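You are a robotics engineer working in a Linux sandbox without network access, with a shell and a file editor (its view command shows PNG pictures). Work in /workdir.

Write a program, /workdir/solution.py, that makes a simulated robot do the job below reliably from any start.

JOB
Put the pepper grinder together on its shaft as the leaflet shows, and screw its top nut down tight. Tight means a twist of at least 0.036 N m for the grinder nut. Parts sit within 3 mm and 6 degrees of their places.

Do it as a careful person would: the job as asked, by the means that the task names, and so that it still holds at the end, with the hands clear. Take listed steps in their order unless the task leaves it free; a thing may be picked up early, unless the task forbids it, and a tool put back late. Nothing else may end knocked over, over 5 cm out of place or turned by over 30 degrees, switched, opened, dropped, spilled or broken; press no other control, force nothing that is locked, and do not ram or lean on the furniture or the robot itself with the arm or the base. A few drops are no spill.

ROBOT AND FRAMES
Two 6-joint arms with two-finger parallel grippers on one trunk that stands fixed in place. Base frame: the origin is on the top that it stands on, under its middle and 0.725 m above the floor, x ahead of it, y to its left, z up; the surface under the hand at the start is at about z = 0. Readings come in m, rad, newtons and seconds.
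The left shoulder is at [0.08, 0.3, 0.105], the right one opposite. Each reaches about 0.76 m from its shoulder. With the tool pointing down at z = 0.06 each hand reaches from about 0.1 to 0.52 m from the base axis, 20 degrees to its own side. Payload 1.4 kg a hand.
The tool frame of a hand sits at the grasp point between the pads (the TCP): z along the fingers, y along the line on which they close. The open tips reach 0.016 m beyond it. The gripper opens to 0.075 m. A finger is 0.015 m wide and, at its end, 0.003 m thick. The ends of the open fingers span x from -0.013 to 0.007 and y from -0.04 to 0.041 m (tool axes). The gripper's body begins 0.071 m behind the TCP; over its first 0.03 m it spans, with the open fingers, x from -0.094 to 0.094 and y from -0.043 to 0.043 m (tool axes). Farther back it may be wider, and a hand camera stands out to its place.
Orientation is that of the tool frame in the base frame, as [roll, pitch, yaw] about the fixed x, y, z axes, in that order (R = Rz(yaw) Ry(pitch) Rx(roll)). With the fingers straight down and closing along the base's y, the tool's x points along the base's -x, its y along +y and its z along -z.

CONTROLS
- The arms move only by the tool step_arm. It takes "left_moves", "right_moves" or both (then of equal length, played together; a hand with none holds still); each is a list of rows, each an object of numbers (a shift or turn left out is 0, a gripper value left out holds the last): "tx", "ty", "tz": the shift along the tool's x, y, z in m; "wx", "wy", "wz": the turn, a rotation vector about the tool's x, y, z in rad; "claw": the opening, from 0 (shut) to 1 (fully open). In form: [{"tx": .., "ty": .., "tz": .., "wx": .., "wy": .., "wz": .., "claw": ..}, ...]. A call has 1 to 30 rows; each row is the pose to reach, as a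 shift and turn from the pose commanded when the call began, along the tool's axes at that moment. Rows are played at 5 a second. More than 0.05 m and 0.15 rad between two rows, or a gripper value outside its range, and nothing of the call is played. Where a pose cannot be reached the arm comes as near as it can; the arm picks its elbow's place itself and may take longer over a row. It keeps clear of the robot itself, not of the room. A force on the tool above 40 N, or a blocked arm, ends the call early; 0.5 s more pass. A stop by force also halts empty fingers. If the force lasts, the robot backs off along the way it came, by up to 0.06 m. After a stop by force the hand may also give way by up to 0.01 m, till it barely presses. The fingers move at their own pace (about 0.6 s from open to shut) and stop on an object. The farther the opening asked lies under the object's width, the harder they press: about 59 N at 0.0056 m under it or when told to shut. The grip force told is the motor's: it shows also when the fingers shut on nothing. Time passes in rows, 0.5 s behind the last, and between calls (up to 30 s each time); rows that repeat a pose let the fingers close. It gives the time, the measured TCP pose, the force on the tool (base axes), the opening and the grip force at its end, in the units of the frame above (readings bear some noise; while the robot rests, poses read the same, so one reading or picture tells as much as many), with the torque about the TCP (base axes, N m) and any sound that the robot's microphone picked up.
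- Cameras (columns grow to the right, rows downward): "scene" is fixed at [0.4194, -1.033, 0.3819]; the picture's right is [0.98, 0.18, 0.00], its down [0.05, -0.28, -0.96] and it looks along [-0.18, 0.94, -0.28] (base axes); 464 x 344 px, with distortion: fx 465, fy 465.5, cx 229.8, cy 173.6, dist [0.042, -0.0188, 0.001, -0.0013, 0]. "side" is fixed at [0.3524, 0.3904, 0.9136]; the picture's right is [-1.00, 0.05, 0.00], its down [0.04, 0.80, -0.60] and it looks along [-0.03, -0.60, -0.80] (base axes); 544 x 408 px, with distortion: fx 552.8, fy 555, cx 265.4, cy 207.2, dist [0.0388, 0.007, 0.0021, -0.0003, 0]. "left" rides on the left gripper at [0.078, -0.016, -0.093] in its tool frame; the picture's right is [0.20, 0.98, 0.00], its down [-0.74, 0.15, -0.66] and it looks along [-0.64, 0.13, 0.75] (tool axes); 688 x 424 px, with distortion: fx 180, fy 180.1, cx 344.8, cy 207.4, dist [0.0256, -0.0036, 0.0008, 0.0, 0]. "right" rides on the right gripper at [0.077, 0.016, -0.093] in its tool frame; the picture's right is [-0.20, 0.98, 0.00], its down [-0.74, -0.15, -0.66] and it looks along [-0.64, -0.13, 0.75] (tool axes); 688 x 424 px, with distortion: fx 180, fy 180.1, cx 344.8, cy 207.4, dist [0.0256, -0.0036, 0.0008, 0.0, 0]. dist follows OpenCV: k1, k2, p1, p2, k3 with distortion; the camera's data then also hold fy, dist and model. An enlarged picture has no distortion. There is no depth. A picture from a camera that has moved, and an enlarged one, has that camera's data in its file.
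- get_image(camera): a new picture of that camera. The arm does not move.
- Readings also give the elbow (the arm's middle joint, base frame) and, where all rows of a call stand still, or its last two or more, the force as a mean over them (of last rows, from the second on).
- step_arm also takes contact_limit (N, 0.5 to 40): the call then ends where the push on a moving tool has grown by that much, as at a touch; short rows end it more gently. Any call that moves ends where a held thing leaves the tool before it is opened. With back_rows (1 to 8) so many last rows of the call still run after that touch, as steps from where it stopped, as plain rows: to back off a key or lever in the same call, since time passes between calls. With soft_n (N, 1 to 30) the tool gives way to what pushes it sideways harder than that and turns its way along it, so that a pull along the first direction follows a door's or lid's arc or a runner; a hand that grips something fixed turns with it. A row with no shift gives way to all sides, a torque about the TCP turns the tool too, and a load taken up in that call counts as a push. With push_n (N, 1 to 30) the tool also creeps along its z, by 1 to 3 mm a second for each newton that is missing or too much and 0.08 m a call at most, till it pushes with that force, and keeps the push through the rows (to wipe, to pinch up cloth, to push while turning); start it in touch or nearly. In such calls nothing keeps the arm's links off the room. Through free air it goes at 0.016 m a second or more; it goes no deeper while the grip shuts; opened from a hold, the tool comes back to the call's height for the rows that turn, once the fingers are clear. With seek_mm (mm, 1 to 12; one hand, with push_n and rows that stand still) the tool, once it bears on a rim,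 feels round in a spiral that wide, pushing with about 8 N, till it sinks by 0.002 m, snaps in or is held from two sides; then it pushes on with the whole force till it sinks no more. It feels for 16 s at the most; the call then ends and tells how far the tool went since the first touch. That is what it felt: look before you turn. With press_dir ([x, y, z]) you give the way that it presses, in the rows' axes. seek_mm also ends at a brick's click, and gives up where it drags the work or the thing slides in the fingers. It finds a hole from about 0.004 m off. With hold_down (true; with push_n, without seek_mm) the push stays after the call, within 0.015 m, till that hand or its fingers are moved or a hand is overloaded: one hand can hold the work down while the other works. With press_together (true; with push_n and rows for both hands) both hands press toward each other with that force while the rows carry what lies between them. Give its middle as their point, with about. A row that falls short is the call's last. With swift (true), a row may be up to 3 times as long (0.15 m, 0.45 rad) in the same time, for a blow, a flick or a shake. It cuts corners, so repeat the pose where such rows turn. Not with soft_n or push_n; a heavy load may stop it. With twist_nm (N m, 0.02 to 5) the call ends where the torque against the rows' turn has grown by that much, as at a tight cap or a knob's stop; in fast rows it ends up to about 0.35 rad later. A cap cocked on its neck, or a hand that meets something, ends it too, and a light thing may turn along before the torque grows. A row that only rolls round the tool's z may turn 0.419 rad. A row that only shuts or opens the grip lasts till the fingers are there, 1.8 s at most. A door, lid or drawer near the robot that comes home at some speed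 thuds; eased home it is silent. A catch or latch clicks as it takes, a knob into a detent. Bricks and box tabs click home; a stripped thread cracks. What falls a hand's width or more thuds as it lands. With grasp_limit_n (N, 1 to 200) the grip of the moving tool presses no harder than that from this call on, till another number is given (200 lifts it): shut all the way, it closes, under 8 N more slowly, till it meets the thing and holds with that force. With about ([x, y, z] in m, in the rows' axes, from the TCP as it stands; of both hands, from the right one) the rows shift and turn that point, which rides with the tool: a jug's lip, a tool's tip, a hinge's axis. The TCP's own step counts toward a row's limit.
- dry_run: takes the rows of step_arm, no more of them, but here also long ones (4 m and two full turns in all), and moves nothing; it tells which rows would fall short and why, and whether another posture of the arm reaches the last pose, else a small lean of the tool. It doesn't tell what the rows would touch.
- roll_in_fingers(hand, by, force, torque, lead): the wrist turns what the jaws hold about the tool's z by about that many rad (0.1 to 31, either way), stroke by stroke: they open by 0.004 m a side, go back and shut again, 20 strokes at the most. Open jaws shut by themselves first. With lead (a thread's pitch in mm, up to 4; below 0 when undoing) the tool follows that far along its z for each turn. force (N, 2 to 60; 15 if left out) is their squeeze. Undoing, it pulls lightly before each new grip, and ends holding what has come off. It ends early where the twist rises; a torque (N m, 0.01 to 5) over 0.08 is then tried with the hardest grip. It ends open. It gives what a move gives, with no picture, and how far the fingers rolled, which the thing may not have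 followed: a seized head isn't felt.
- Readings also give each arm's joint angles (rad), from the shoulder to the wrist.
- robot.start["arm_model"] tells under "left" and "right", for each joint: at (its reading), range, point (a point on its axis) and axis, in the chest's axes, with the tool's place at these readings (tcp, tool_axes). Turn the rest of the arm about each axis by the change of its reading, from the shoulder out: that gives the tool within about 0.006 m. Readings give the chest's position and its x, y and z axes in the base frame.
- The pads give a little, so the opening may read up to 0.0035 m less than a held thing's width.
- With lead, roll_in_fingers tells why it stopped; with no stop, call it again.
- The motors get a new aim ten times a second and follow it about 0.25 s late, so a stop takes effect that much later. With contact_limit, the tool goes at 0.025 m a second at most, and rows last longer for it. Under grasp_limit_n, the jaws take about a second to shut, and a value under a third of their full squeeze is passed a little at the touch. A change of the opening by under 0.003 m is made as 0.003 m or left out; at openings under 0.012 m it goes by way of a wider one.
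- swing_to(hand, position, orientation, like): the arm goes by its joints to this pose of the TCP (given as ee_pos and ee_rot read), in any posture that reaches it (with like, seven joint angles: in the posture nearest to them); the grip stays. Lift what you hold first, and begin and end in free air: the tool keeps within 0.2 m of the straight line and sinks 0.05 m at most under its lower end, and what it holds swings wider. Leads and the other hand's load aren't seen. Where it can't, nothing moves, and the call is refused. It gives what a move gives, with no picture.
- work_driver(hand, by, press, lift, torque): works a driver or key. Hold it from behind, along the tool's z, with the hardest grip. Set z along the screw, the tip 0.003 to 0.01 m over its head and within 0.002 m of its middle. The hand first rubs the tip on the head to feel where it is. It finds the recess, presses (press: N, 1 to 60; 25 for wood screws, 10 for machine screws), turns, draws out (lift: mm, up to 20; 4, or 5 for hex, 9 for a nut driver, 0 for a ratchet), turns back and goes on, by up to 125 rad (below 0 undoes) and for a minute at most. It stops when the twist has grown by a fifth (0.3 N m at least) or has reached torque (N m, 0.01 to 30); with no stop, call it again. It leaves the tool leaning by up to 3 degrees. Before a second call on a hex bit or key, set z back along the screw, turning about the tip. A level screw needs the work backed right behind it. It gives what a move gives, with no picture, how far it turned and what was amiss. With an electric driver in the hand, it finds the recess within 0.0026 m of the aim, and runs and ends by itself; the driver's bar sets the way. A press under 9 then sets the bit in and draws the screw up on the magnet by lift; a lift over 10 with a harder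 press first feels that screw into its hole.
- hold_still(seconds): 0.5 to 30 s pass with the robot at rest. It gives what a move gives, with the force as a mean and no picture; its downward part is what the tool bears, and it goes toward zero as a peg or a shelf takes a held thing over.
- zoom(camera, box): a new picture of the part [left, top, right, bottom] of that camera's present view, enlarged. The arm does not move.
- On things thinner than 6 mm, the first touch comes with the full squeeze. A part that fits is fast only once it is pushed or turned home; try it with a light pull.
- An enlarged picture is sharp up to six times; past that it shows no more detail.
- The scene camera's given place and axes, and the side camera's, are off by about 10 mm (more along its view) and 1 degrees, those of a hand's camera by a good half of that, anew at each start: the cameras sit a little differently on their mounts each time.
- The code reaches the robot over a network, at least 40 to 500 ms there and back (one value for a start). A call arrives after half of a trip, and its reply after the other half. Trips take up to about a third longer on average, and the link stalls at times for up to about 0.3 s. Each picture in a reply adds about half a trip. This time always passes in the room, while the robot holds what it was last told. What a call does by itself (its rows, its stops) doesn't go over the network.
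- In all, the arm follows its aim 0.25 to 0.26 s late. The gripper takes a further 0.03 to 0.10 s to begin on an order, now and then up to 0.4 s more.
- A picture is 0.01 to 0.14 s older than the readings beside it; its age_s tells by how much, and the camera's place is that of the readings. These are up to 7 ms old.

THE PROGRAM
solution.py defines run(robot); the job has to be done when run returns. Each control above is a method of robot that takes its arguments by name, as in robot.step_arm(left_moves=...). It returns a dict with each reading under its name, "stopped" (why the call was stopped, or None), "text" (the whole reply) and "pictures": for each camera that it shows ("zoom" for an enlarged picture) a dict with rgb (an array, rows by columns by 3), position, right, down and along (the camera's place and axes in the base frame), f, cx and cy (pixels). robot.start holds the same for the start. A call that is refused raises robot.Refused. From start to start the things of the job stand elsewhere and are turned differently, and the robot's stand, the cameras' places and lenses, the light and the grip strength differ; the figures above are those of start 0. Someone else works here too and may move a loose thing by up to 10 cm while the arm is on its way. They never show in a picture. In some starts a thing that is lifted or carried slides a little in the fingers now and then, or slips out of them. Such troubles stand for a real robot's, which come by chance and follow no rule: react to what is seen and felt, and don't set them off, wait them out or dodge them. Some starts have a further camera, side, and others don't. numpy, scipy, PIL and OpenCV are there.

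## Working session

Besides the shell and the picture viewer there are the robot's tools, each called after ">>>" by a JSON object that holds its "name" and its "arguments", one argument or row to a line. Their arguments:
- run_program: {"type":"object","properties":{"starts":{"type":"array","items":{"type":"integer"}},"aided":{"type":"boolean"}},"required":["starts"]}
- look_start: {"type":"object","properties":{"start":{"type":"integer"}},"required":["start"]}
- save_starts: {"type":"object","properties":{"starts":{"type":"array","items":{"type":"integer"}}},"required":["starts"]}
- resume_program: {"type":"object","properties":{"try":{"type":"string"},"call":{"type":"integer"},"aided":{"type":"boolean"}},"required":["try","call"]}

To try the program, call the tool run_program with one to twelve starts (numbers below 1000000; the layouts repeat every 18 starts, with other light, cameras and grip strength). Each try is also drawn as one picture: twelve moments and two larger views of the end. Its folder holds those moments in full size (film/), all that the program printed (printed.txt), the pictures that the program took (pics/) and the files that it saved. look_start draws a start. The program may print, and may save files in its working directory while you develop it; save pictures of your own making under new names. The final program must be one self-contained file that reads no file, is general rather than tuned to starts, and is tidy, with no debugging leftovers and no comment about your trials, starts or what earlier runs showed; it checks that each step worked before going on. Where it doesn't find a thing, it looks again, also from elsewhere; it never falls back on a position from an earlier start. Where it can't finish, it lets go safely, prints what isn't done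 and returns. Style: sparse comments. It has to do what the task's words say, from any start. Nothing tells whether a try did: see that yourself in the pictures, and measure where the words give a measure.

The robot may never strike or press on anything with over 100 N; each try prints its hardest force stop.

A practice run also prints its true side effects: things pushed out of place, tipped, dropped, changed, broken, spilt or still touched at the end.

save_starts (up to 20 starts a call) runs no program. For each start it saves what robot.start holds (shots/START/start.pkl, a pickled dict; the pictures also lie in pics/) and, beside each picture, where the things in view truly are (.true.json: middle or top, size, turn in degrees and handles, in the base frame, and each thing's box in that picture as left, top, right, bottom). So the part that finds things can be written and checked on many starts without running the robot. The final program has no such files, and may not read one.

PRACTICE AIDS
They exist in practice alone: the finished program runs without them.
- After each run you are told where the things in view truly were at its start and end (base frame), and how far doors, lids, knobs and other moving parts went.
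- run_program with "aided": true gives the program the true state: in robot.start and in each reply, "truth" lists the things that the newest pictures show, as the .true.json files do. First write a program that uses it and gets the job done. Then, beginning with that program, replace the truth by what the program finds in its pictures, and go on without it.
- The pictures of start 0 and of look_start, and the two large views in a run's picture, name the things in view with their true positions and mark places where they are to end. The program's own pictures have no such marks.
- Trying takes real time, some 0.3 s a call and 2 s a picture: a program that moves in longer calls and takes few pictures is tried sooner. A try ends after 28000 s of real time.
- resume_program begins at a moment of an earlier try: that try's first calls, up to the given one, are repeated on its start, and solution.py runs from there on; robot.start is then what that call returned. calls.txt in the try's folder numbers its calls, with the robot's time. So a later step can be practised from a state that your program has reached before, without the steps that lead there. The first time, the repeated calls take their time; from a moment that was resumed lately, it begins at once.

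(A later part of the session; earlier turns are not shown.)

```bash
cd /workdir && cat dev/src/d_vision.py
```

```text
class Estimate:
    """A pose with the covariance of its offset."""

    def __init__(self, T, cov=None, shape=None):
        self.T, self.cov, self.shape = T, cov, shape

    @property
    def at(self):
        return self.T[:3, 3]

    @property
    def axis(self):
        return self.T[:3, 2]

    def copy(self, cov=None):
        return Estimate(self.T, self.cov if cov is None else cov, self.shape)


def camera_pose(picture):
    axes = np.array([picture["right"], picture["down"], picture["along"]]).T
    return pose(Rotation.from_matrix(axes).as_matrix(), picture["position"])


def sample(image, pixels):
    flat = pixels.reshape(-1, pixels.shape[-2], 2).astype(np.float32)
    values = cv2.remap(image, flat, None, cv2.INTER_LINEAR, borderMode=cv2.BORDER_REPLICATE)
    return values.reshape(pixels.shape[:-1] + image.shape[2:])


class View:
    """An undistorted picture, its camera and what may block its sight; riders are given in the camera's frame."""

    def __init__(self, picture, camera, blockers=(), riders=()):
        self.camera, self.blockers, self.riders = camera, list(blockers), list(riders)
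        self.f = np.array([picture["f"], picture.get("fy", picture["f"])], float)
        self.c = np.array([picture["cx"], picture["cy"]], float) - 0.5
        self.rgb = np.ascontiguousarray(picture["rgb"], np.uint8)
        self.size = np.array(self.rgb.shape[1::-1])
        self.bulge = 0.0
        if picture.get("dist") is not None:
            self.bulge = max(picture["dist"][0], 0)
            K = np.array([[self.f[0], 0, self.c[0]], [0, self.f[1], self.c[1]], [0, 0, 1]])
            maps = cv2.initUndistortRectifyMap(K, np.array(picture["dist"], float), None, K,
                                               tuple(self.size), cv2.CV_32FC1)
            self.rgb = cv2.remap(self.rgb, *maps, cv2.INTER_CUBIC, borderMode=cv2.BORDER_REPLICATE)
        root = np.sqrt(cv2.GaussianBlur(self.rgb.astype(np.float32), (0, 0), 0.8) / 255 + 0.02)
        light = root.mean(2, keepdims=True)
        self.tones = np.dstack([light, 2 * (root - light)])
        self.green = np.log(root[..., 1:2] / root[..., :1])

    def project(self, points):
        local = apply(inv(self.camera.T), points)
        return self.c + self.f * local[..., :2] / np.maximum(local[..., 2:], 1e-3)

    def rays(self, pixels):
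        flat = (np.asarray(pixels, float) - self.c) / self.f
        return unit(np.concatenate([flat, np.ones_like(flat[..., :1])], -1) @ self.camera.T[:3, :3].T)

    def shows(self, points, border=3):
        pixels = self.project(points) - self.c
        pixels = self.c + pixels * (1 + self.bulge * ((pixels / self.f) ** 2).sum(-1, keepdims=True))
        seen = ((pixels > border) & (pixels < self.size - 1 - border)).all(-1)
        return seen & ((points - self.camera.at) @ self.camera.axis > 0.02)

    def scale(self, point):
        """Pixels per metre at that point."""
        return self.f[0] / max((point - self.camera.at) @ self.camera.axis, 0.03)

    def unblocked(self, points, others):
        seen = self.shows(points)
        for other in [*others, *(Estimate(self.camera.T @ r.T, None, r.shape) for r in self.riders)]:
            back = inv(other.T)
            if seen.any():
                seen[seen] = ~other.shape.hides(apply(back, points[seen]), apply(back, self.camera.at))
        return seen

    def outline(self, body, others=(), gap=4.0):
        """The visible edges of a body: points in space, their pixels and the normals there."""
        eye = apply(inv(body.T), self.camera.at)
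        points, tangents, outward = body.shape.edges(eye, gap / self.scale(body.at))
        points, R = apply(body.T, points), body.T[:3, :3]
        seen = self.unblocked(points, [b for b in (*others, *self.blockers) if b is not body])
        self.debug = seen
        points, tangents, outward = points[seen], tangents[seen] @ R.T, outward[seen] @ R.T
        pixels = self.project(points)
        normals = unit(self.project(points + 1e-4 * tangents) - pixels)[:, ::-1] * [1, -1]
        side = ((self.project(points + 1e-4 * outward) - pixels) * normals).sum(1)
        return points, pixels, normals * np.where(side < 0, -1, 1)[:, None]

    def slopes(self, points, normals):
        """How far each point's pixel goes along its normal as the point moves along the world's axes."""
        local = apply(inv(self.camera.T), points)
        slope = normals * self.f / local[:, 2:]
        return np.c_[slope, -(slope * local[:, :2]).sum(1) / local[:, 2]] @ self.camera.T[:3, :3].T

    @cached_property
    def edge_maps(self):
        """For eight directions, how clear an edge lies near each pixel."""
        gx, gy = (cv2.Sobel(self.tones, cv2.CV_32F, k, 1 - k, scale=1 / 8) for k in (1, 0))
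        xx, xy, yy = (cv2.GaussianBlur((a * b).sum(2), (0, 0), 0.7) for a, b in ((gx, gx), (gx, gy), (gy, gy)))
        turns = np.arange(8, dtype=np.float32) * np.pi / 8
        across = [np.sqrt(np.abs(xx * np.cos(a) ** 2 + xy * np.sin(2 * a) + yy * np.sin(a) ** 2)) for a in turns]
        net = [np.maximum(across[k] - 2 * across[k - 4] - 0.002, 0) for k in range(8)]
        near = [cv2.GaussianBlur(cv2.dilate(n / (n + 0.012), np.ones((3, 3))), (0, 0), 1.0) for n in net]
        return (255 * np.array(near)).astype(np.uint8)

    def clarity(self, pixels, normals):
        """How clear an edge with these normals lies near each pixel (0 to 1)."""
        bins = np.round(np.arctan2(normals[..., 1], normals[..., 0]) * 8 / np.pi).astype(int) % 8
        x, y = np.moveaxis(np.clip(np.round(pixels), 0, self.size - 1).astype(int), -1, 0)
        return self.edge_maps[bins, y, x] / np.float32(255)

    def colours(self, points):
        """The logarithms of green over red, of green over blue and of green itself where these points show."""
        r, g, b = np.moveaxis(np.log(sample(cv2.blur(self.rgb, (2, 2)), self.project(points) + 0.5) + np.float32(5)), -1, 0)
        return np.stack([g - r, g - b, g], -1)

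    def contrast(self, pixels, normals, reach, green):
        """How strongly an edge shows at each step along the normals; with green, only one that ends it."""
        steps = np.arange(-reach - 1.5, reach + 1.6, 0.5)
        line = pixels[:, None] + steps[:, None] * normals[:, None]
        aside = normals[:, None, ::-1] * [1.5, -1.5]
        left, middle, right = (sample(self.green if green else self.tones, line + k * aside) for k in (-1, 0, 1))
        mean = (left + middle + right) / 3
        fall = (mean[:, :-4] - mean[:, 4:]) / 2
        across = fall[..., 0] if green else np.linalg.norm(fall, axis=2)
        along = np.linalg.norm(left - right, axis=2)[:, 2:-2] / 3
        return steps[2:-2], across, along

    def find_edges(self, pixels, normals, reach, green=False):
        """The shift to the likeliest edge along each normal, and how clear that edge is (0 to 1)."""
        steps, across, along = self.contrast(pixels, normals, reach, green)
        before, here, after = across[:, :-2], across[:, 1:-1], across[:, 2:]
        net = np.maximum(here - 1.5 * along[:, 1:-1] - 0.002, 0)
        clear = net / (net + 0.008) * ((here >= before) & (here > after))
        best = (clear * np.exp(-0.7 * (steps[1:-1] / reach) ** 2)).argmax(1)
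        pick = (np.arange(len(best)), best)
        fine = (after - before)[pick] / np.maximum((2 * here - before - after)[pick], 1e-9) / 4
        return steps[1:-1][best] + np.clip(fine, -0.25, 0.25), clear[pick]


def search(view, body, others=()):
    """Shifts body and camera, within their covariances, till the outline lies best on the picture's edges."""
    points, pixels, normals = view.outline(body, others)
    if len(points) < 8:
        return
    middle = points.mean(0)
    slope = view.slopes(np.tile(middle, (2, 1)), np.eye(2))
    free = [(e, sign * np.c_[slope, np.cross(middle - e.at, slope)])
            for e, sign in ((body, 1), (view.camera, -1)) if e.cov is not None]
    play = sum(J @ e.cov @ J.T for e, J in free) + 9 * np.eye(2)
    reach = int(min(3.5 * np.sqrt(play.diagonal().max()), 150))
    maps = np.pad(view.edge_maps, ((0, 0), (reach, reach), (reach, reach)))
    bins = np.round(np.arctan2(normals[:, 1], normals[:, 0]) * 8 / np.pi).astype(int) % 8
    score = sum((maps[k, y:y + 2 * reach + 1, x:x + 2 * reach + 1] for k, (x, y) in zip(bins, np.round(pixels).astype(int))),
                np.int32(0)) / (255 * len(bins))
    shifts = np.dstack(np.meshgrid(*[np.arange(-reach, reach + 1)] * 2))
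    score -= 0.008 * ((shifts @ np.linalg.inv(play)) * shifts).sum(2)
    best = shifts[np.unravel_index(score.argmax(), score.shape)]
    for e, J in free:
        e.T = nudged(e.T, e.cov @ J.T @ np.linalg.solve(play, best))


def fit(views, bodies, reaches=(6, 4, 3, 2, 2), others=()):
    """Moves cameras and bodies, each within its covariance, till the outlines lie on the edges."""
    free = [e for e in dict.fromkeys([v.camera for v in views] + list(bodies)) if e.cov is not None]
    slot = {e: slice(6 * k, 6 * k + 6) for k, e in enumerate(free)}
    origin = [e.T for e in free]
    prior = np.zeros((6 * len(free),) * 2)
    for e in free:
        prior[slot[e], slot[e]] = np.linalg.inv(e.cov + spread([1e-5] * 6))
    information = prior
    for reach in reaches:
        rows, shifts, weights = [], [], []
        for view in views:
            for body in bodies:
                points, pixels, normals = view.outline(body, (*bodies, *others))
                if len(points) < 4:
                    continue
                shift, clear = view.find_edges(pixels, normals, reach, body.shape is BOARD)
                slope = view.slopes(points, normals)
                J = np.zeros((len(points), len(prior)))
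                for e, sign in ((body, 1), (view.camera, -1)):
                    if e in slot:
                        J[:, slot[e]] = sign * np.c_[slope, np.cross(points - e.at, slope)]
                rows.append(J)
                shifts.append(shift)
                weights.append(clear ** 2 * min(1, 40 / len(points)) / 0.4 ** 2)
        if not rows:
            break
        J, shift, weight = np.vstack(rows), np.hstack(shifts), np.hstack(weights)
        pull = prior @ np.hstack([offset(T, e.T) for T, e in zip(origin, free)])
        step = np.zeros(len(prior))
        for width in np.geomspace(reach, max(reach / 5, 0.5), 5):
            robust = weight / (1 + ((shift - J @ step) / width) ** 2) ** 2
            information = prior + (J.T * robust) @ J
            step = np.linalg.solve(information, pull + J.T @ (robust * shift))
        for e in free:
            e.T = nudged(e.T, step[slot[e]])
    cov = np.linalg.inv(information)
    for e in free:
        e.cov = cov[slot[e], slot[e]]


def support(view, body, others=()):
    """The share of a body's visible edges that the picture bears out, and their number."""
    points, pixels, normals = view.outline(body, others)
    if len(points) < 4:
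        return 0.0, 0
    shift, clear = view.find_edges(pixels, normals, 2, body.shape is BOARD)
    return float((clear * np.exp(-(shift / 1.5) ** 4)).mean()), len(points)
```

```bash
cd /workdir && cat dev/src/e_arm.py dev/src/f_space.py
```

```text
SHOULDER = np.array([0.02, 0, 0.105])
UPPER_ARM = np.array([0, 0, 0.264])
FOREARM = np.array([-0.06, 0, 0.245])
WRIST = np.array([0, 0, 0.074])
HAND = np.array([0.044, 0, 0.1663])
ROOT_BALLS, ARM_BALLS = 5, 14

# The arm's errors: its base, joint offsets, sag per N m, what changes with posture, the camera's mount.
BASE, ZERO, SAG, DRIFT, MOUNT = (slice(k, k + 6) for k in range(0, 30, 6))
DRIFT_SIGMA = np.array([0.2, 0.2, 0.2, 0.25, 0.25, 0.25]) * DEG


class Arm:
    """One arm: its kinematics, what is known of its errors, and its motions."""

    def __init__(self, robot, side):
        self.robot, self.side = robot, side
        start = robot.start
        model = start["arm_model"][side]
        self.foot = (np.array(model["point"][0]) + start["chest position"]) * [1, 1, 0]
        limits = np.array(model["range"])[[0, 1, 3, 4, 5, 6]]
        limits[0], limits[4] = np.abs(limits[0]).min() * np.array([-1, 1]), limits[4] - np.pi / 2
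        self.low, self.high = limits.T
        self.errors = np.zeros(30)
        self.cov = spread([0.01, 0.01, 0.004], [DEG, DEG, 2 * DEG], [1.5 * DEG] * 6,
                          np.array([1e-3, 0.1, 0.2, 0.6, 0.6, 1e-3]) * DEG, DRIFT_SIGMA,
                          [0.004] * 3, [0.5 * DEG] * 3)
        self.q = None
        self.take(start)
        self.lens = start["pictures"][side]
        self.mount = inv(self.reading) @ camera_pose(self.lens)
        self.load = None
        self.find_fingers(self.lens)

    def links(self, q):
        """The places of shoulder, elbow and wrist pitch, the wrist's frame and the tool's pose."""
        yaw = about(2, q[..., 0])
        pitches = [yaw @ about(1, q[..., 1:k].sum(-1)) for k in (2, 3, 4)]
        shoulder = self.foot + yaw @ SHOULDER
        elbow = shoulder + pitches[0] @ UPPER_ARM
        pitch = elbow + pitches[1] @ FOREARM
        wrist = pose(pitches[2], pitch + pitches[2] @ WRIST)
        R = pitches[2] @ about(0, q[..., 4]) @ about(2, q[..., 5])
        return shoulder, elbow, pitch, wrist, pose(R, wrist[..., :3, 3] + R @ HAND)

    def solve(self, T):
        """The joint angles for tool poses; a pose beyond reach gets an elbow angle out of range."""
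        R = T[..., :3, :3]
        wrist = T[..., :3, 3] - R @ HAND - self.foot
        yaw = np.arctan2(wrist[..., 1], wrist[..., 0])
        M = about(2, -yaw) @ R
        pitch = np.arctan2(M[..., 0, 2], M[..., 2, 2]) % (2 * np.pi)
        out = np.hypot(wrist[..., 0], wrist[..., 1]) - WRIST[2] * np.sin(pitch) - SHOULDER[0]
        up = wrist[..., 2] - WRIST[2] * np.cos(pitch) - SHOULDER[2]
        a, b = UPPER_ARM[2], np.linalg.norm(FOREARM)
        bend = np.arccos(np.clip((out ** 2 + up ** 2 - a * a - b * b) / (2 * a * b), -1, 1))
        shoulder = np.arctan2(out, up) - np.arctan2(b * np.sin(bend), a + b * np.cos(bend))
        elbow = bend + np.arctan2(-FOREARM[0], FOREARM[2])
        return np.stack([yaw, shoulder, elbow, pitch - shoulder - elbow,
                         -np.arcsin(np.clip(M[..., 1, 2], -1, 1)), np.arctan2(M[..., 1, 0], M[..., 1, 1])], -1)

    def slack(self, q):
        """How far the joints are from their ends and the arm from being stretched out."""
        return np.minimum(np.minimum(q - self.low, self.high - q).min(-1), q[..., 2] - 0.42)

    def bent(self, q, errors):
        shoulder, elbow, pitch, wrist, tool = self.links(q)
        hand = apply(tool, [-HAND[0], 0, -0.085])
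        out = about(2, q[..., 0])[..., :, 0]
        weights = ((elbow, 12.0), (pitch, 8.0), (wrist[..., :3, 3], 5.0), (hand, 7.0))
        torque = np.zeros_like(q)
        for k, joint in enumerate((shoulder, elbow, pitch)):
            torque[..., k + 1] = sum(w * ((p - joint) * out).sum(-1) for p, w in weights[k:])
        torque[..., 4] = 7.0 * (np.cross(hand - wrist[..., :3, 3], -UP) * wrist[..., :3, 0]).sum(-1)
        return errors[ZERO] + errors[DRIFT] + errors[SAG] * (torque - [0, 6, 5, 0, 0, 0])

    def stand(self, errors):
        return nudged(pose(p=self.foot), errors[BASE]) @ pose(p=-self.foot)

    def tool_at(self, q, errors=None):
        """The true pose of the tool at these joint readings."""
        errors = self.errors if errors is None else errors
        return self.stand(errors) @ self.links(q + self.bent(q, errors))[-1]

    def joints_for(self, T):
        """The joint readings at which the tool truly has this pose."""
        q = self.solve(inv(self.stand(self.errors)) @ T)
        return q - self.bent(q - self.bent(q, self.errors), self.errors)

    def eye(self, errors=None):
        """The true pose of the camera in the tool's frame."""
        return nudged(np.eye(4), (self.errors if errors is None else errors)[MOUNT]) @ self.mount

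    def camera_at(self, q, errors=None):
        return self.tool_at(q, errors) @ self.eye(errors)

    @property
    def tool(self):
        return self.tool_at(self.q)

    def sensitivity(self):
        here = self.camera_at(self.q)
        return np.array([offset(self.camera_at(self.q, self.errors + 1e-5 * d), here) for d in np.eye(30)]).T / 1e-5

    def camera(self):
        H = self.sensitivity()
        return Estimate(self.camera_at(self.q), H @ self.cov @ H.T + spread([0.15 * MM] * 3, [0.04 * DEG] * 3))

    def learn(self, seen):
        """Corrects the errors by a camera pose that was fitted, starting from self.camera()."""
        H, expected = self.sensitivity(), self.camera()
        gain = self.cov @ H.T @ np.linalg.inv(expected.cov)
        for _ in range(2):
            self.errors = self.errors + gain @ (offset(seen.T, self.camera_at(self.q)))
        self.cov = self.cov - gain @ (expected.cov - seen.cov) @ gain.T

    def find_fingers(self, picture):
        """Corrects the camera's mount by where its picture shows the open fingers."""
        view, k = View(picture, Estimate(self.eye())), slice(MOUNT.start, MOUNT.start + 3)
        fingers = Estimate(np.eye(4), spread([0.004] * 3, [1e-4] * 3), gripper_shape(self.width))
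        search(view, fingers)
        fit([view], [fingers], (4, 3, 2, 2, 2))
        if support(view, fingers)[0] > 0.5:
            gain = self.cov[:, k] @ np.linalg.inv(self.cov[k, k] + 4 * fingers.cov[:3, :3] + spread([0.3 * MM] * 3))
            self.errors = self.errors - gain @ fingers.at
            self.cov = self.cov - gain @ self.cov[k]

    def take(self, reply):
        """Takes over the readings of a reply."""
        turn = Rotation.from_euler("xyz", reply[self.side + "_ee_rot"]).as_matrix()
        self.reading = pose(turn, reply[self.side + "_ee_pos"])
        self.width = reply[self.side + "_width"]
        self.squeeze = reply[self.side + "_finger_force"]
        q = self.solve(self.reading)
        if self.q is not None:
            keep = np.ones(30)
            keep[DRIFT] = np.exp(-np.linalg.norm(q - self.q) / 1.5)
            self.errors = self.errors * keep
            self.cov = self.cov * np.outer(keep, keep)
            self.cov[DRIFT, DRIFT] += np.diag((1 - keep[DRIFT] ** 2) * DRIFT_SIGMA ** 2)
        self.q = q

    def balls(self, q, width, coarse=False):
        """Centres and radii of balls that cover the arm, the hand and the fingers, in this order."""
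        shoulder, elbow, pitch, wrist, tool = self.links(q + self.bent(q, self.errors))
        along = np.linspace(0, 1, 6)[:, None]
        centres = [self.foot + np.array([[0.35], [1]]) * (shoulder - self.foot)[..., None, :],
                   shoulder[..., None, :] + along[1:5] * (elbow - shoulder)[..., None, :],
                   elbow[..., None, :] + along * (pitch - elbow)[..., None, :] + 0.03 * np.sin(np.pi * along) * UP,
                   apply(wrist, [[-0.04, 0, 0], [-0.065, 0, 0]])]
        radii = [0.05, 0.05, 0.045, 0.045, 0.045, 0.055, 0.065, 0.06, 0.05, 0.045, 0.045, 0.045, 0.036, 0.036]
        eye = apply(self.eye(), [0, 0, -0.012])
        stalk = np.c_[eye + np.linspace(0.2, 0.8, 6)[:, None] * ([-HAND[0], 0, -0.115] - eye), np.full(6, 0.008)]
        if coarse:
            hand = np.r_[[(*eye, 0.02), (-0.044, 0, -0.085, 0.07), (-0.044, 0, -0.15, 0.035)], stalk[::2],
                         [(x, side * (width / 2 + 0.004), z, r) for side in (-1, 1) for x, z, r in
                          ((-0.002, 0.004, 0.015), (-0.016, -0.022, 0.026), (-0.06, -0.045, 0.035))]]
        else:
            fingers = [(FINGER_BALLS + [0, width / 2, 0, 0]) * [1, side, 1, 1] for side in (-1, 1)]
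            hand = np.vstack([[(*eye, 0.017)], stalk, PALM_BALLS, *fingers])
        centres = np.concatenate(centres + [apply(tool, hand[:, :3])], -2)
        return apply(self.stand(self.errors), centres), np.r_[radii, hand[:, 3]]

    def command(self, rows, **options):
        reply = self.robot.step_arm(**{self.side + "_moves": rows}, **options)
        self.take(reply)
        return reply["stopped"]

    def play(self, path, rest=0, claw=None, **options):
        """Runs through these joint readings, one row each. Returns why it stopped early, if it did."""
        poses = self.links(np.asarray(path))[-1]
        origin = self.reading
        while len(poses):
            steps = inv(origin) @ poses[:30 - rest]
            values = np.c_[steps[:, :3, 3], rotvec(steps[:, :3, :3])]
            count = int(np.argmax(np.r_[np.linalg.norm(values[:, 3:], axis=1) > 2.5, True]))
            rows = [dict(zip(("tx", "ty", "tz", "wx", "wy", "wz"), map(float, v))) for v in values[:count]]
            if claw is not None:
                rows[0]["claw"] = float(np.clip(claw / OPENING, 0, 1))
            origin, poses = poses[count - 1], poses[count:]
            stopped = self.command(rows + rows[-1:] * (0 if len(poses) else rest), **options)
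            if stopped:
                return stopped
        return None

    def swing(self, q, speed=0.035, **options):
        """Goes straight in joint space."""
        path = np.linspace(self.q, q, 40)
        poses = self.links(path)[-1]
        steps = inv(poses[:-1]) @ poses[1:]
        pace = np.maximum(np.linalg.norm(steps[:, :3, 3], axis=1) / speed,
                          np.linalg.norm(rotvec(steps[:, :3, :3]), axis=1) / 0.13).max()
        return self.play(np.linspace(self.q, q, int(pace * 39) + 2)[1:], **options)

    def line(self, T, speed=0.02, start=None):
        """Joint readings along the straight line to a true tool pose."""
        start = self.tool if start is None else start
        d = offset(T, start)
        count = int(max(np.linalg.norm(d[:3]) / speed, np.linalg.norm(d[3:]) / 0.1)) + 1
        return self.joints_for(np.array([nudged(start, d * (k + 1) / count) for k in range(count)]))

    def move(self, T, speed=0.02, **options):
        return self.play(self.line(T, speed), **options)

    def settle(self, T, within=0.5 * MM, tries=4):
        """Corrects the pose till the readings agree with it."""
        for _ in range(tries):
            d = offset(T, self.tool)
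            if np.linalg.norm(d[:3]) < within and np.linalg.norm(d[3:]) < 0.7 * DEG:
                break
            self.move(T, rest=1)

    def set_claw(self, width, **options):
        return self.command([{"claw": float(np.clip(width / OPENING, 0, 1))}], **options)


POST = Balls(np.array([(0, 0, 0.02), (-0.005, 0, 0.07)] + [(-0.2 * z, 0, z) for z in np.arange(0.12, 0.7, 0.04)]),
             np.array([0.06, 0.05] + [0.035] * 15))


class Space:
    """What one arm has to keep clear of: a floor height and bodies, each with the room it is given."""

    def __init__(self, arm, bodies, floor, width, load):
        self.arm, self.bodies, self.floor, self.width, self.load = arm, bodies, floor, width, load

    def gaps(self, q, snug=1.0):
        """For each posture, the gap to each thing; those to the floor and to bodies without room count snug times."""
        q = np.atleast_2d(q)
        if len(q) > 300:
            return np.vstack([self.gaps(q[k:k + 300], snug) for k in range(0, len(q), 300)])
        centres, radii = self.arm.balls(q, self.width)
        if self.load is not None:
            inside = np.linspace(-1, 1, 3) * max(self.load.shape.height / 2 - self.load.shape.radius / 2, 0)
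            held = apply(self.arm.tool_at(q) @ self.load.T, inside[:, None] * UP)
            centres, radii = np.concatenate([centres, held], 1), np.r_[radii, [1.15 * self.load.shape.radius] * 3]
        own = np.linalg.norm(centres[:, :ROOT_BALLS, None] - centres[:, None, ARM_BALLS::4], axis=3)
        gaps = [((centres[..., 2] - radii)[:, ROOT_BALLS + 1:].min(1) - self.floor) * snug,
                (own - radii[:ROOT_BALLS, None] - radii[ARM_BALLS::4]).min((1, 2)) - 0.02]
        for body, room in self.bodies:
            gap = (body.shape.distance(apply(inv(body.T), centres[:, 2:])) - radii[2:]).min(1)
            gaps.append(gap - room if room else gap * snug)
        return np.array(gaps).T

    def clearance(self, q, snug=1.0):
        return self.gaps(q, snug).min(1)

    def open_between(self, a, b, margin):
        """Whether the joint-space line is clear; near its ends it may be as tight as they are."""
        count = int(np.abs(b - a).max() / 0.03) + 3
        gaps = self.gaps(np.linspace(a, b, count))
        run = np.linspace(0, np.abs(b - a).max(), count)[:, None] * 0.05
        return bool((gaps >= np.minimum(np.minimum(gaps[0] + run, gaps[-1] + run[::-1]) - 1.5 * MM, margin)).all())

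    def route(self, goal, margin):
        """Joint-space corners from the arm's posture to the goal, or None."""
        start = self.arm.q
        if self.arm.slack(goal) < 0 or self.clearance(goal)[0] < -2 * MM:
            return None
        if self.open_between(start, goal, margin):
            return [goal]
        random = np.random.default_rng(0)
        low = np.minimum(start, goal) - [0.7, 1.0, 0.8, 0.7, 0.4, 0.6]
        high = np.maximum(start, goal) + [0.7, 0.2, 0.6, 0.3, 0.4, 0.6]
        near = [q + random.normal(0, 0.2, (60, 6)) - [0, 0.2, 0, 0, 0, 0] for q in (start, goal)]
        lifted = [q - [0, up, 0, 0, 0, 0] for q in (start, goal) for up in (0.15, 0.3, 0.5)]
        stops = np.vstack(near + lifted + [random.uniform(low, high, (160, 6))])
        stops = stops[self.arm.slack(stops) > 0.03]
        stops = np.vstack([start, goal, stops[self.clearance(stops) > margin]])
        length = np.linalg.norm((stops[:, None] - stops) * [1, 1, 1, 0.7, 0.6, 0.4], axis=2) + 0.15
        checked = set()
        for _ in range(400):
            cost, before = csgraph.dijkstra(length, indices=1, return_predecessors=True)
            if not np.isfinite(cost[0]):
                break
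            corners = [0]
            while corners[-1] != 1:
                corners.append(before[corners[-1]])
            for leg in zip(corners, corners[1:]):
                if leg not in checked and not self.open_between(*stops[list(leg)], margin):
                    length[leg] = length[leg[::-1]] = 0
                    break
                checked.add(leg)
            else:
                return list(stops[corners[1:]])
        return None
```

```bash
cd /workdir && cat dev/src/g0_board.py dev/src/g1_find.py dev/src/g_scene.py dev/src/h_work.py
```

```text
def grid(xs, ys, z=0.0):
    return np.dstack([*np.meshgrid(xs, ys), np.full((len(ys), len(xs)), z)])


def is_green(colours):
    return (colours[..., 0] > 0) & (colours[..., 0] + colours[..., 1] > 0.2) & (colours[..., 2] > 3.6)


def is_wood(colours):
    return (colours[..., 0] < -0.08) & (colours[..., 1] > 0.2)


def is_paper(colours):
    return (np.abs(colours[..., :2]).sum(-1) < 0.2) & (colours[..., 2] > 4.6)


def find_board(views):
    """The board, from the green that these views show; their cameras are corrected with it."""
    cell = 0.005
    points = grid(np.arange(-0.1, 1.0, cell), np.arange(-0.75, 0.75, cell), BOARD_TOP)
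    votes = np.zeros(points.shape[:2], np.float32)
    for view in views:
        colours = view.colours(points)
        seen = view.unblocked(points.reshape(-1, 3), view.blockers).reshape(votes.shape)
        votes += seen * (1.1 * is_green(colours) - 0.9 * is_wood(colours) - 0.1)
    span = np.arange(-66, 67) * cell
    best = (-np.inf, None)
    for turn in np.arange(-90, 90, 2) * DEG:
        outside = (np.abs(grid(span, span) @ about(2, turn))[..., :2] - BOARD_HALF).max(2)
        kernel = np.where(outside < 0, 1, -0.5 * (outside < 0.05)).astype(np.float32)
        score = cv2.filter2D(np.clip(votes, -1.5, 1.5), -1, kernel, borderType=cv2.BORDER_CONSTANT)
        if score.max() > best[0]:
            best = (score.max(), pose(about(2, turn), points.reshape(-1, 3)[score.argmax()] * [1, 1, 0]))
    board = Estimate(best[1], spread(0.015, 0.015, 0, 0, 0, 3 * DEG), BOARD)
    fit(views, [board], (30, 24, 18, 14, 10, 7, 5, 3, 2, 2))
    return Estimate(board.T, None, BOARD)


def find_leaflet(views, board):
    """The leaflet, which stands by one of the board's sides and faces it."""
    steps = np.array(box(np.arange(-0.12, 0.121, 0.005), np.arange(0.01, 0.071, 0.005), np.arange(-6, 7) * DEG))
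    moves = pose(about(2, steps[:, 2]), steps * [1, 1, 0])
    sheet = np.array([(x, 0.146 * up, 0.265 * up) for x in np.linspace(-0.2, 0.2, 9) for up in np.linspace(0.1, 0.9, 5)])
    best = (-np.inf, None)
    for k in range(4):
        side = board.T @ pose(about(2, k * np.pi / 2)) @ pose(p=[0, BOARD_HALF[1 - k % 2], 0])
        guess, score = Estimate(side @ pose(p=[0, 0.04, 0]), None, SHEET), np.zeros(len(moves))
        for view in views:
            points, _, normals = view.outline(guess, gap=8)
            if len(points):
                moved = apply(side @ moves @ inv(guess.T), points)
                score += view.clarity(view.project(moved), normals).sum(1) / max(len(points), 40)
            moved = apply(side @ moves, sheet)
            seen = view.unblocked(apply(guess.T, sheet), view.blockers)
            colours = view.colours(moved)
            score += (seen * (1.0 * is_paper(colours) - is_wood(colours) - is_green(colours))).mean(1)
        if score.max() > best[0]:
            best = (score.max(), side @ moves[score.argmax()])
    return Estimate(best[1], spread(0.01, 0.01, 0, 0, 0, 2 * DEG), SHEET)


def ground_level(board, points):
    return BOARD_TOP * (np.abs(apply(inv(board.T), points)[..., :2]) < BOARD_HALF).all(-1)


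def oddness(view, board):
    """For each pixel, how unlike both board and table it looks: about 1 on a part."""
    r, g, b = cv2.split(np.log(cv2.GaussianBlur(view.rgb.astype(np.float32), (0, 0), 0.7) + 5))
    scale = np.float32([0.2, 0.33, 0.8])
    colours = np.dstack([g - r, g - b, g]) / scale
    points = apply(board.T, grid(np.arange(-0.35, 0.35, 0.01), np.arange(-0.3, 0.3, 0.01))).reshape(-1, 3)
    points[:, 2] = ground_level(board, points)
    points = points[view.unblocked(points, [*view.blockers, board])]
    grounds = []
    for level, usual in ((BOARD_TOP, (0.13, 0.23, 5.1)), (0, (-0.26, 0.44, 5.0))):
        samples = np.r_[[usual] * 20, view.colours(points[points[:, 2] == level, None].repeat(2, 1))[:, 0]]
        ground = middle = np.float32(np.median(samples, 0) / scale)
        for limit in (0.7, 0.45):
            plain = np.linalg.norm(colours - ground, axis=2, keepdims=True) < limit
            local = cv2.GaussianBlur(np.dstack([colours * plain, plain]), (0, 0), 7)
            ground = (local[..., :3] + 0.02 * middle) / (local[..., 3:] + 0.02)
        grounds.append(ground)
    span = grounds[1] - grounds[0]
    mix = np.clip(((colours - grounds[0]) * span).sum(2) / ((span * span).sum(2) + 1e-6), 0, 1)
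    return np.minimum(np.linalg.norm(colours - grounds[0] - mix[..., None] * span, axis=2), 1) ** 2


def spots(views, board, known):
    """Places where something other than the known bodies stands out from board and table, the clearest first."""
    cell = 0.002
    points = apply(board.T, grid(np.arange(-270, 270) * cell, np.arange(-240, 240) * cell))
    points[..., 2] = ground_level(board, points) + 0.008
    total, weights = np.zeros(points.shape[:2]), np.full(points.shape[:2], 0.08)
    for view in views:
        sight = view.camera.at - points
        behind = (points - sight * 0.008 / sight[..., 2:])[1::3, 1::3]
        seen = view.unblocked(behind.reshape(-1, 3), [*view.blockers, *known]).reshape(behind.shape[:2])
        weight = np.kron(ndimage.binary_erosion(seen), np.ones((3, 3))) * sight[..., 2] / np.linalg.norm(sight, axis=2) ** 3 / 11
        total += weight * sample(oddness(view, board), view.project(points))
        weights += weight
    blobs = np.zeros_like(total)
    for size in (3, 5, 9):
        xx, xy, yy = (-size ** 2 * ndimage.gaussian_filter(total / weights, size, order) for order in ((0, 2), (1, 1), (2, 0)))
        blobs = np.maximum(blobs, xx + yy - np.hypot(xx - yy, 2 * xy))
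    peaks = (blobs == ndimage.maximum_filter(blobs, 15)) & (blobs > 0.06)
    spots.debug = total / weights, blobs, weights
    order = np.argsort(-blobs[peaks])
    return points[peaks][order], blobs[peaks][order]


def hand_poses(headings, leans):
    """Turns of the tool with its fingers leaning forward from straight down and closing level."""
    return about(2, headings) @ about(1, np.pi - leans)


def around(body, extra):
    """The corners of a box round a body."""
    r, h = body.shape.radius + extra, body.shape.height / 2 + extra
    return apply(body.T, box((-r, r), (-r, r), (-h, h)))


class Scene:
    """What is known of the things on the table, and the looking that keeps it true."""

    def __init__(self, robot):
        self.robot = robot
        self.random = np.random.default_rng(0)
        self.arms = [Arm(robot, side) for side in ("right", "left")]
        self.board = self.leaflet = self.foot = None
        self.loose, self.stack = {}, {}
        self.unseen = SHAFT.height + BOARD_TOP

    def begin(self):
        """Finds board and leaflet in the first pictures."""
        bodies = [self.body_of(arm) for arm in self.arms] + [Estimate(np.eye(4), None, POST)]
        views = [self.view(arm, arm.camera(), arm.lens) for arm in self.arms]
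        views += [View(picture, Estimate(camera_pose(picture), spread([0.015] * 3, [DEG] * 3)), bodies)
                  for name, picture in self.robot.start["pictures"].items() if name not in ("right", "left")]
        self.board = find_board(views)
        self.views = [view for view in views if support(view, self.board)[0] > 0.4]
        if not self.views:
            raise Trouble("the board is not in sight")
        for arm, view in zip(self.arms, views):
            if view in self.views:
                arm.learn(view.camera)
        self.leaflet = find_leaflet(self.views, self.board)

    def standing(self):
        return [*self.loose.values(), *self.stack.values()] + [self.foot] * (self.foot is not None)

    def body_of(self, arm):
        return Estimate(np.eye(4), None, Balls(*arm.balls(arm.q, arm.width, coarse=True)))

    def other(self, arm):
        return self.arms[arm is self.arms[0]]

    def post(self, arm):
        return Estimate(pose(p=arm.errors[:3]), None, POST)

    def space(self, arm, width=None, load=None, snug=None):
        doubt = (0, ) if self.unseen < 0.1 else (-0.06, 0.06)
        bodies = [(Estimate(self.leaflet.T @ pose(p=[x, 0, 0]), None, LEAFLET), 0.004) for x in doubt]
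        bodies += [(self.board, 0), (self.post(arm), 0.015), (self.body_of(self.other(arm)), 0.03)]
        bodies += [(part, 0 if part is snug else 0.003) for part in self.loose.values()]
        bodies += [(part, 0) for part in self.stack.values()]
        if self.foot is not None:
            disc = self.foot.T @ pose(p=[0, 0, (DISC.height - SHAFT.height) / 2])
            bodies += [(Estimate(disc, None, DISC), 0), (Estimate(self.foot.T, None, SHAFT), 0)]
        return Space(arm, bodies, self.unseen, arm.width if width is None else width, load)

    def travel(self, arm, q, margin=0.025):
        """Takes the arm round everything known, and over what is not, to this posture."""
        space = self.space(arm, load=arm.load)
        if self.unseen:
            rises = arm.q - np.outer(np.arange(12) * 0.05, np.eye(6)[1])
            over = np.flatnonzero(space.gaps(rises)[:, 0] > 0.01)
            if len(over) and over[0] and space.open_between(arm.q, rises[over[0]], 0.005):
                arm.swing(rises[over[0]])
        corners = space.route(q, margin) or space.route(q, margin / 2)
        if corners is None:
            raise Trouble("no clear way for the arm")
        for k, corner in enumerate(corners):
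            if arm.swing(corner, rest=int(k == len(corners) - 1)):
                raise Trouble("the arm was stopped on its way")
            if np.abs(offset(arm.tool, arm.tool_at(corner)) / ([0.02] * 3 + [0.12] * 3)).max() > 1:
                raise Trouble("the arm fell short on its way")

    def picture(self, arm, camera, points=None):
        """A new view of the hand's camera: the whole picture, or enlarged round these points."""
        if points is None:
            picture = self.robot.get_image(camera=arm.side)["pictures"][arm.side]
        else:
            local, lens = apply(inv(camera.T), points), arm.lens
            flat = local[:, :2] / np.maximum(local[:, 2:], 0.02)
            bulge = 1 + lens["dist"][0] * (flat ** 2).sum(1, keepdims=True)
            pixels = [lens["cx"], lens["cy"]] + lens["f"] * flat * bulge
            size = np.array(lens["rgb"].shape[1::-1])
            half = size * np.clip((np.ptp(pixels, axis=0) / size).max(), 1 / 6, 0.9) / 2
            middle = np.clip((pixels.min(0) + pixels.max(0)) / 2, half, size - half)
            frame = [int(round(x)) for x in np.r_[middle - half, middle + half]]
            picture = self.robot.zoom(camera=arm.side, box=frame)["pictures"]["zoom"]
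        return self.view(arm, camera, picture)

    def view(self, arm, camera, picture):
        blockers = [self.body_of(self.other(arm)), self.post(arm)] + [self.leaflet] * (self.leaflet is not None)
        return View(picture, camera, blockers, [Estimate(inv(arm.eye()), None, gripper_shape(arm.width, 0.0006))])

    def look(self, arm):
        """Takes a whole picture and corrects the arm by the board's edges in it."""
        view = self.picture(arm, arm.camera())
        doubt = view.f[0] * np.sqrt(view.camera.cov.diagonal()[3:].max())
        others = self.standing() + ([self.held(arm, view.camera)] if arm.load else [])
        fit([view], [self.board], [r for r in (30, 20, 12, 8) if r < 6 * doubt + 4] + [5, 3, 2, 2], others)
        if support(view, self.board, others)[0] > 0.4:
            arm.learn(view.camera)
        else:
            view.camera = arm.camera()
        return view

    def held(self, arm, camera):
        return Estimate(camera.T @ inv(arm.eye()) @ arm.load.T, None, arm.load.shape)

    def viewpoints(self, arm, aims, ranges, margin, count=500):
        """Clear postures from which the camera looks at one of the aims from within these ranges."""
        draw, aims = self.random.uniform, self.random.choice(np.atleast_2d(aims), count)
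        out = np.arctan2(aims[:, 1] - arm.foot[1], aims[:, 0] - arm.foot[0])
        R = hand_poses(out + draw(-1.5, 1.5, count), draw(-0.3, 0.9, count))
        sight = unit(np.c_[draw(-0.4, 0, count), draw(-0.3, 0.3, count), np.ones(count)])
        local = arm.eye()[:3, 3] + sight * draw(*ranges, count)[:, None]
        q = arm.joints_for(pose(R, aims - (R @ local[..., None])[..., 0]))
        q = q[arm.slack(q) > 0.1]
        return q[self.space(arm, load=arm.load).clearance(q) > margin] if len(q) else q

    def sights(self, arm, q, points):
        """How well each point would show from each posture: about 1 from 0.3 m straight above."""
        tools = arm.tool_at(q)
        eyes = apply(tools, arm.eye()[:3, 3])[:, None]
        x, y, z = np.moveaxis((points - eyes) @ tools[:, :3, :3], -1, 0)
        seen = (x > -0.65 * z) & (x < 0.1 * z) & (np.abs(y) < 1.1 * z)
        for body in [Estimate(self.leaflet.T, None, LEAFLET), self.body_of(self.other(arm))]:
            seen &= ~body.shape.hides(apply(inv(body.T), points), apply(inv(body.T), eyes))
        distance = np.linalg.norm(points - eyes, axis=2)
        return seen * np.minimum(0.3 / distance, 1.2) ** 2 * (eyes - points)[..., 2] / distance

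    def survey(self, arm, area, count):
        """Looks over these points of the table from several sides."""
        unseen, been, views = np.ones(len(area)), [arm.q], []
        for _ in range(2 * count):
            q = self.viewpoints(arm, area[unseen > np.median(unseen) - 1e-9], (0.22, 0.4), 0.035, 800)[:120]
            if len(views) == count or not len(q):
                break
            sights = self.sights(arm, q, area)
            novelty = np.min([np.linalg.norm(q - b, axis=1) for b in been], 0)
            best = np.argmax((sights * unseen).sum(1) * np.minimum(novelty, 1.0))
            been.append(q[best])
            if self.space(arm).route(q[best], 0.03) is not None:
                self.travel(arm, q[best], 0.03)
                views.append(self.look(arm))
                unseen *= np.exp(-1.5 * sights[best])
        return views


PINCH = np.array([0.002, 0, 0.0125])
TURNS = np.arange(24) * 15 * DEG
LEANS = np.arange(-24, 24) * 7.5 * DEG



def holds(name):
    """Tool poses that pinch a part, in its frame, by turn about its axis and lean toward it."""
    R = hand_poses(TURNS[:, None], LEANS)
    return pose(R, (HELD_AT[name] - SHAPES[name].height / 2) * UP - R @ PINCH)


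def backed(T, distance):
    return T @ pose(p=[0, 0, -distance])


class Work:
    def __init__(self, scene):
        self.scene = scene

    def rate(self, space, path):
        """How good each series of tool poses is (first axis: the series' steps); 0 or less if it can't be done."""
        shape, path = path.shape[1:-2], path.reshape(len(path), -1, 4, 4)
        q = space.arm.joints_for(path)
        score = np.minimum(space.arm.slack(q).min(0) - 0.06, 0.3) / 0.3
        score[np.abs(np.diff(q, axis=0)).max((0, 2)) > 1.0] = 0
        for step in q:
            good = score > 0
            if good.any():
                score[good] = np.minimum(score[good], space.clearance(step[good], snug=8) / 0.02)
        return np.maximum(score, 0).reshape(shape)

    def opening(self, name):
        return min(2 * SHAPES[name].radius + 0.018, OPENING)

    def rate_grasps(self, arm, name, part):
        tools = part.T @ holds(name)
        back = part.shape.bound + 0.025
        path = np.array([tools, backed(tools, back / 2), backed(tools, back), shifted(tools, 0.04 * UP)])
        return self.rate(self.scene.space(arm, self.opening(name), snug=part), path)

    def seat(self, name, lift=0.0):
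        """The pose of a part at its place, or so much above it."""
        return self.scene.foot.T @ pose(p=[0, 0, SEAT[name] + lift + (SHAPES[name].height - SHAFT.height) / 2])

    def rate_mounts(self, arm, name, grips):
        """Scores for threading the part with these tool poses in its frame, and how far it has to slide alone."""
        space, top = self.scene.space(arm, self.opening(name)), SHAFT.height - SEAT[name]
        best, slide = np.zeros(grips.shape[:-2]), np.zeros(grips.shape[:-2])
        for lift in (0.03, 0.024, 0.018, 0.012, 0.007, 0.003, 0.0):
            low = self.seat(name, lift) @ grips
            path = np.array([low, self.seat(name, (lift + top) / 2) @ grips, self.seat(name, top + 0.03) @ grips,
                             backed(low, SHAPES[name].radius + 0.03)])
            score = self.rate(space, path) * (1 - 15 * lift)
            slide[score > best], best = lift, np.maximum(best, score)
        return best, slide
```

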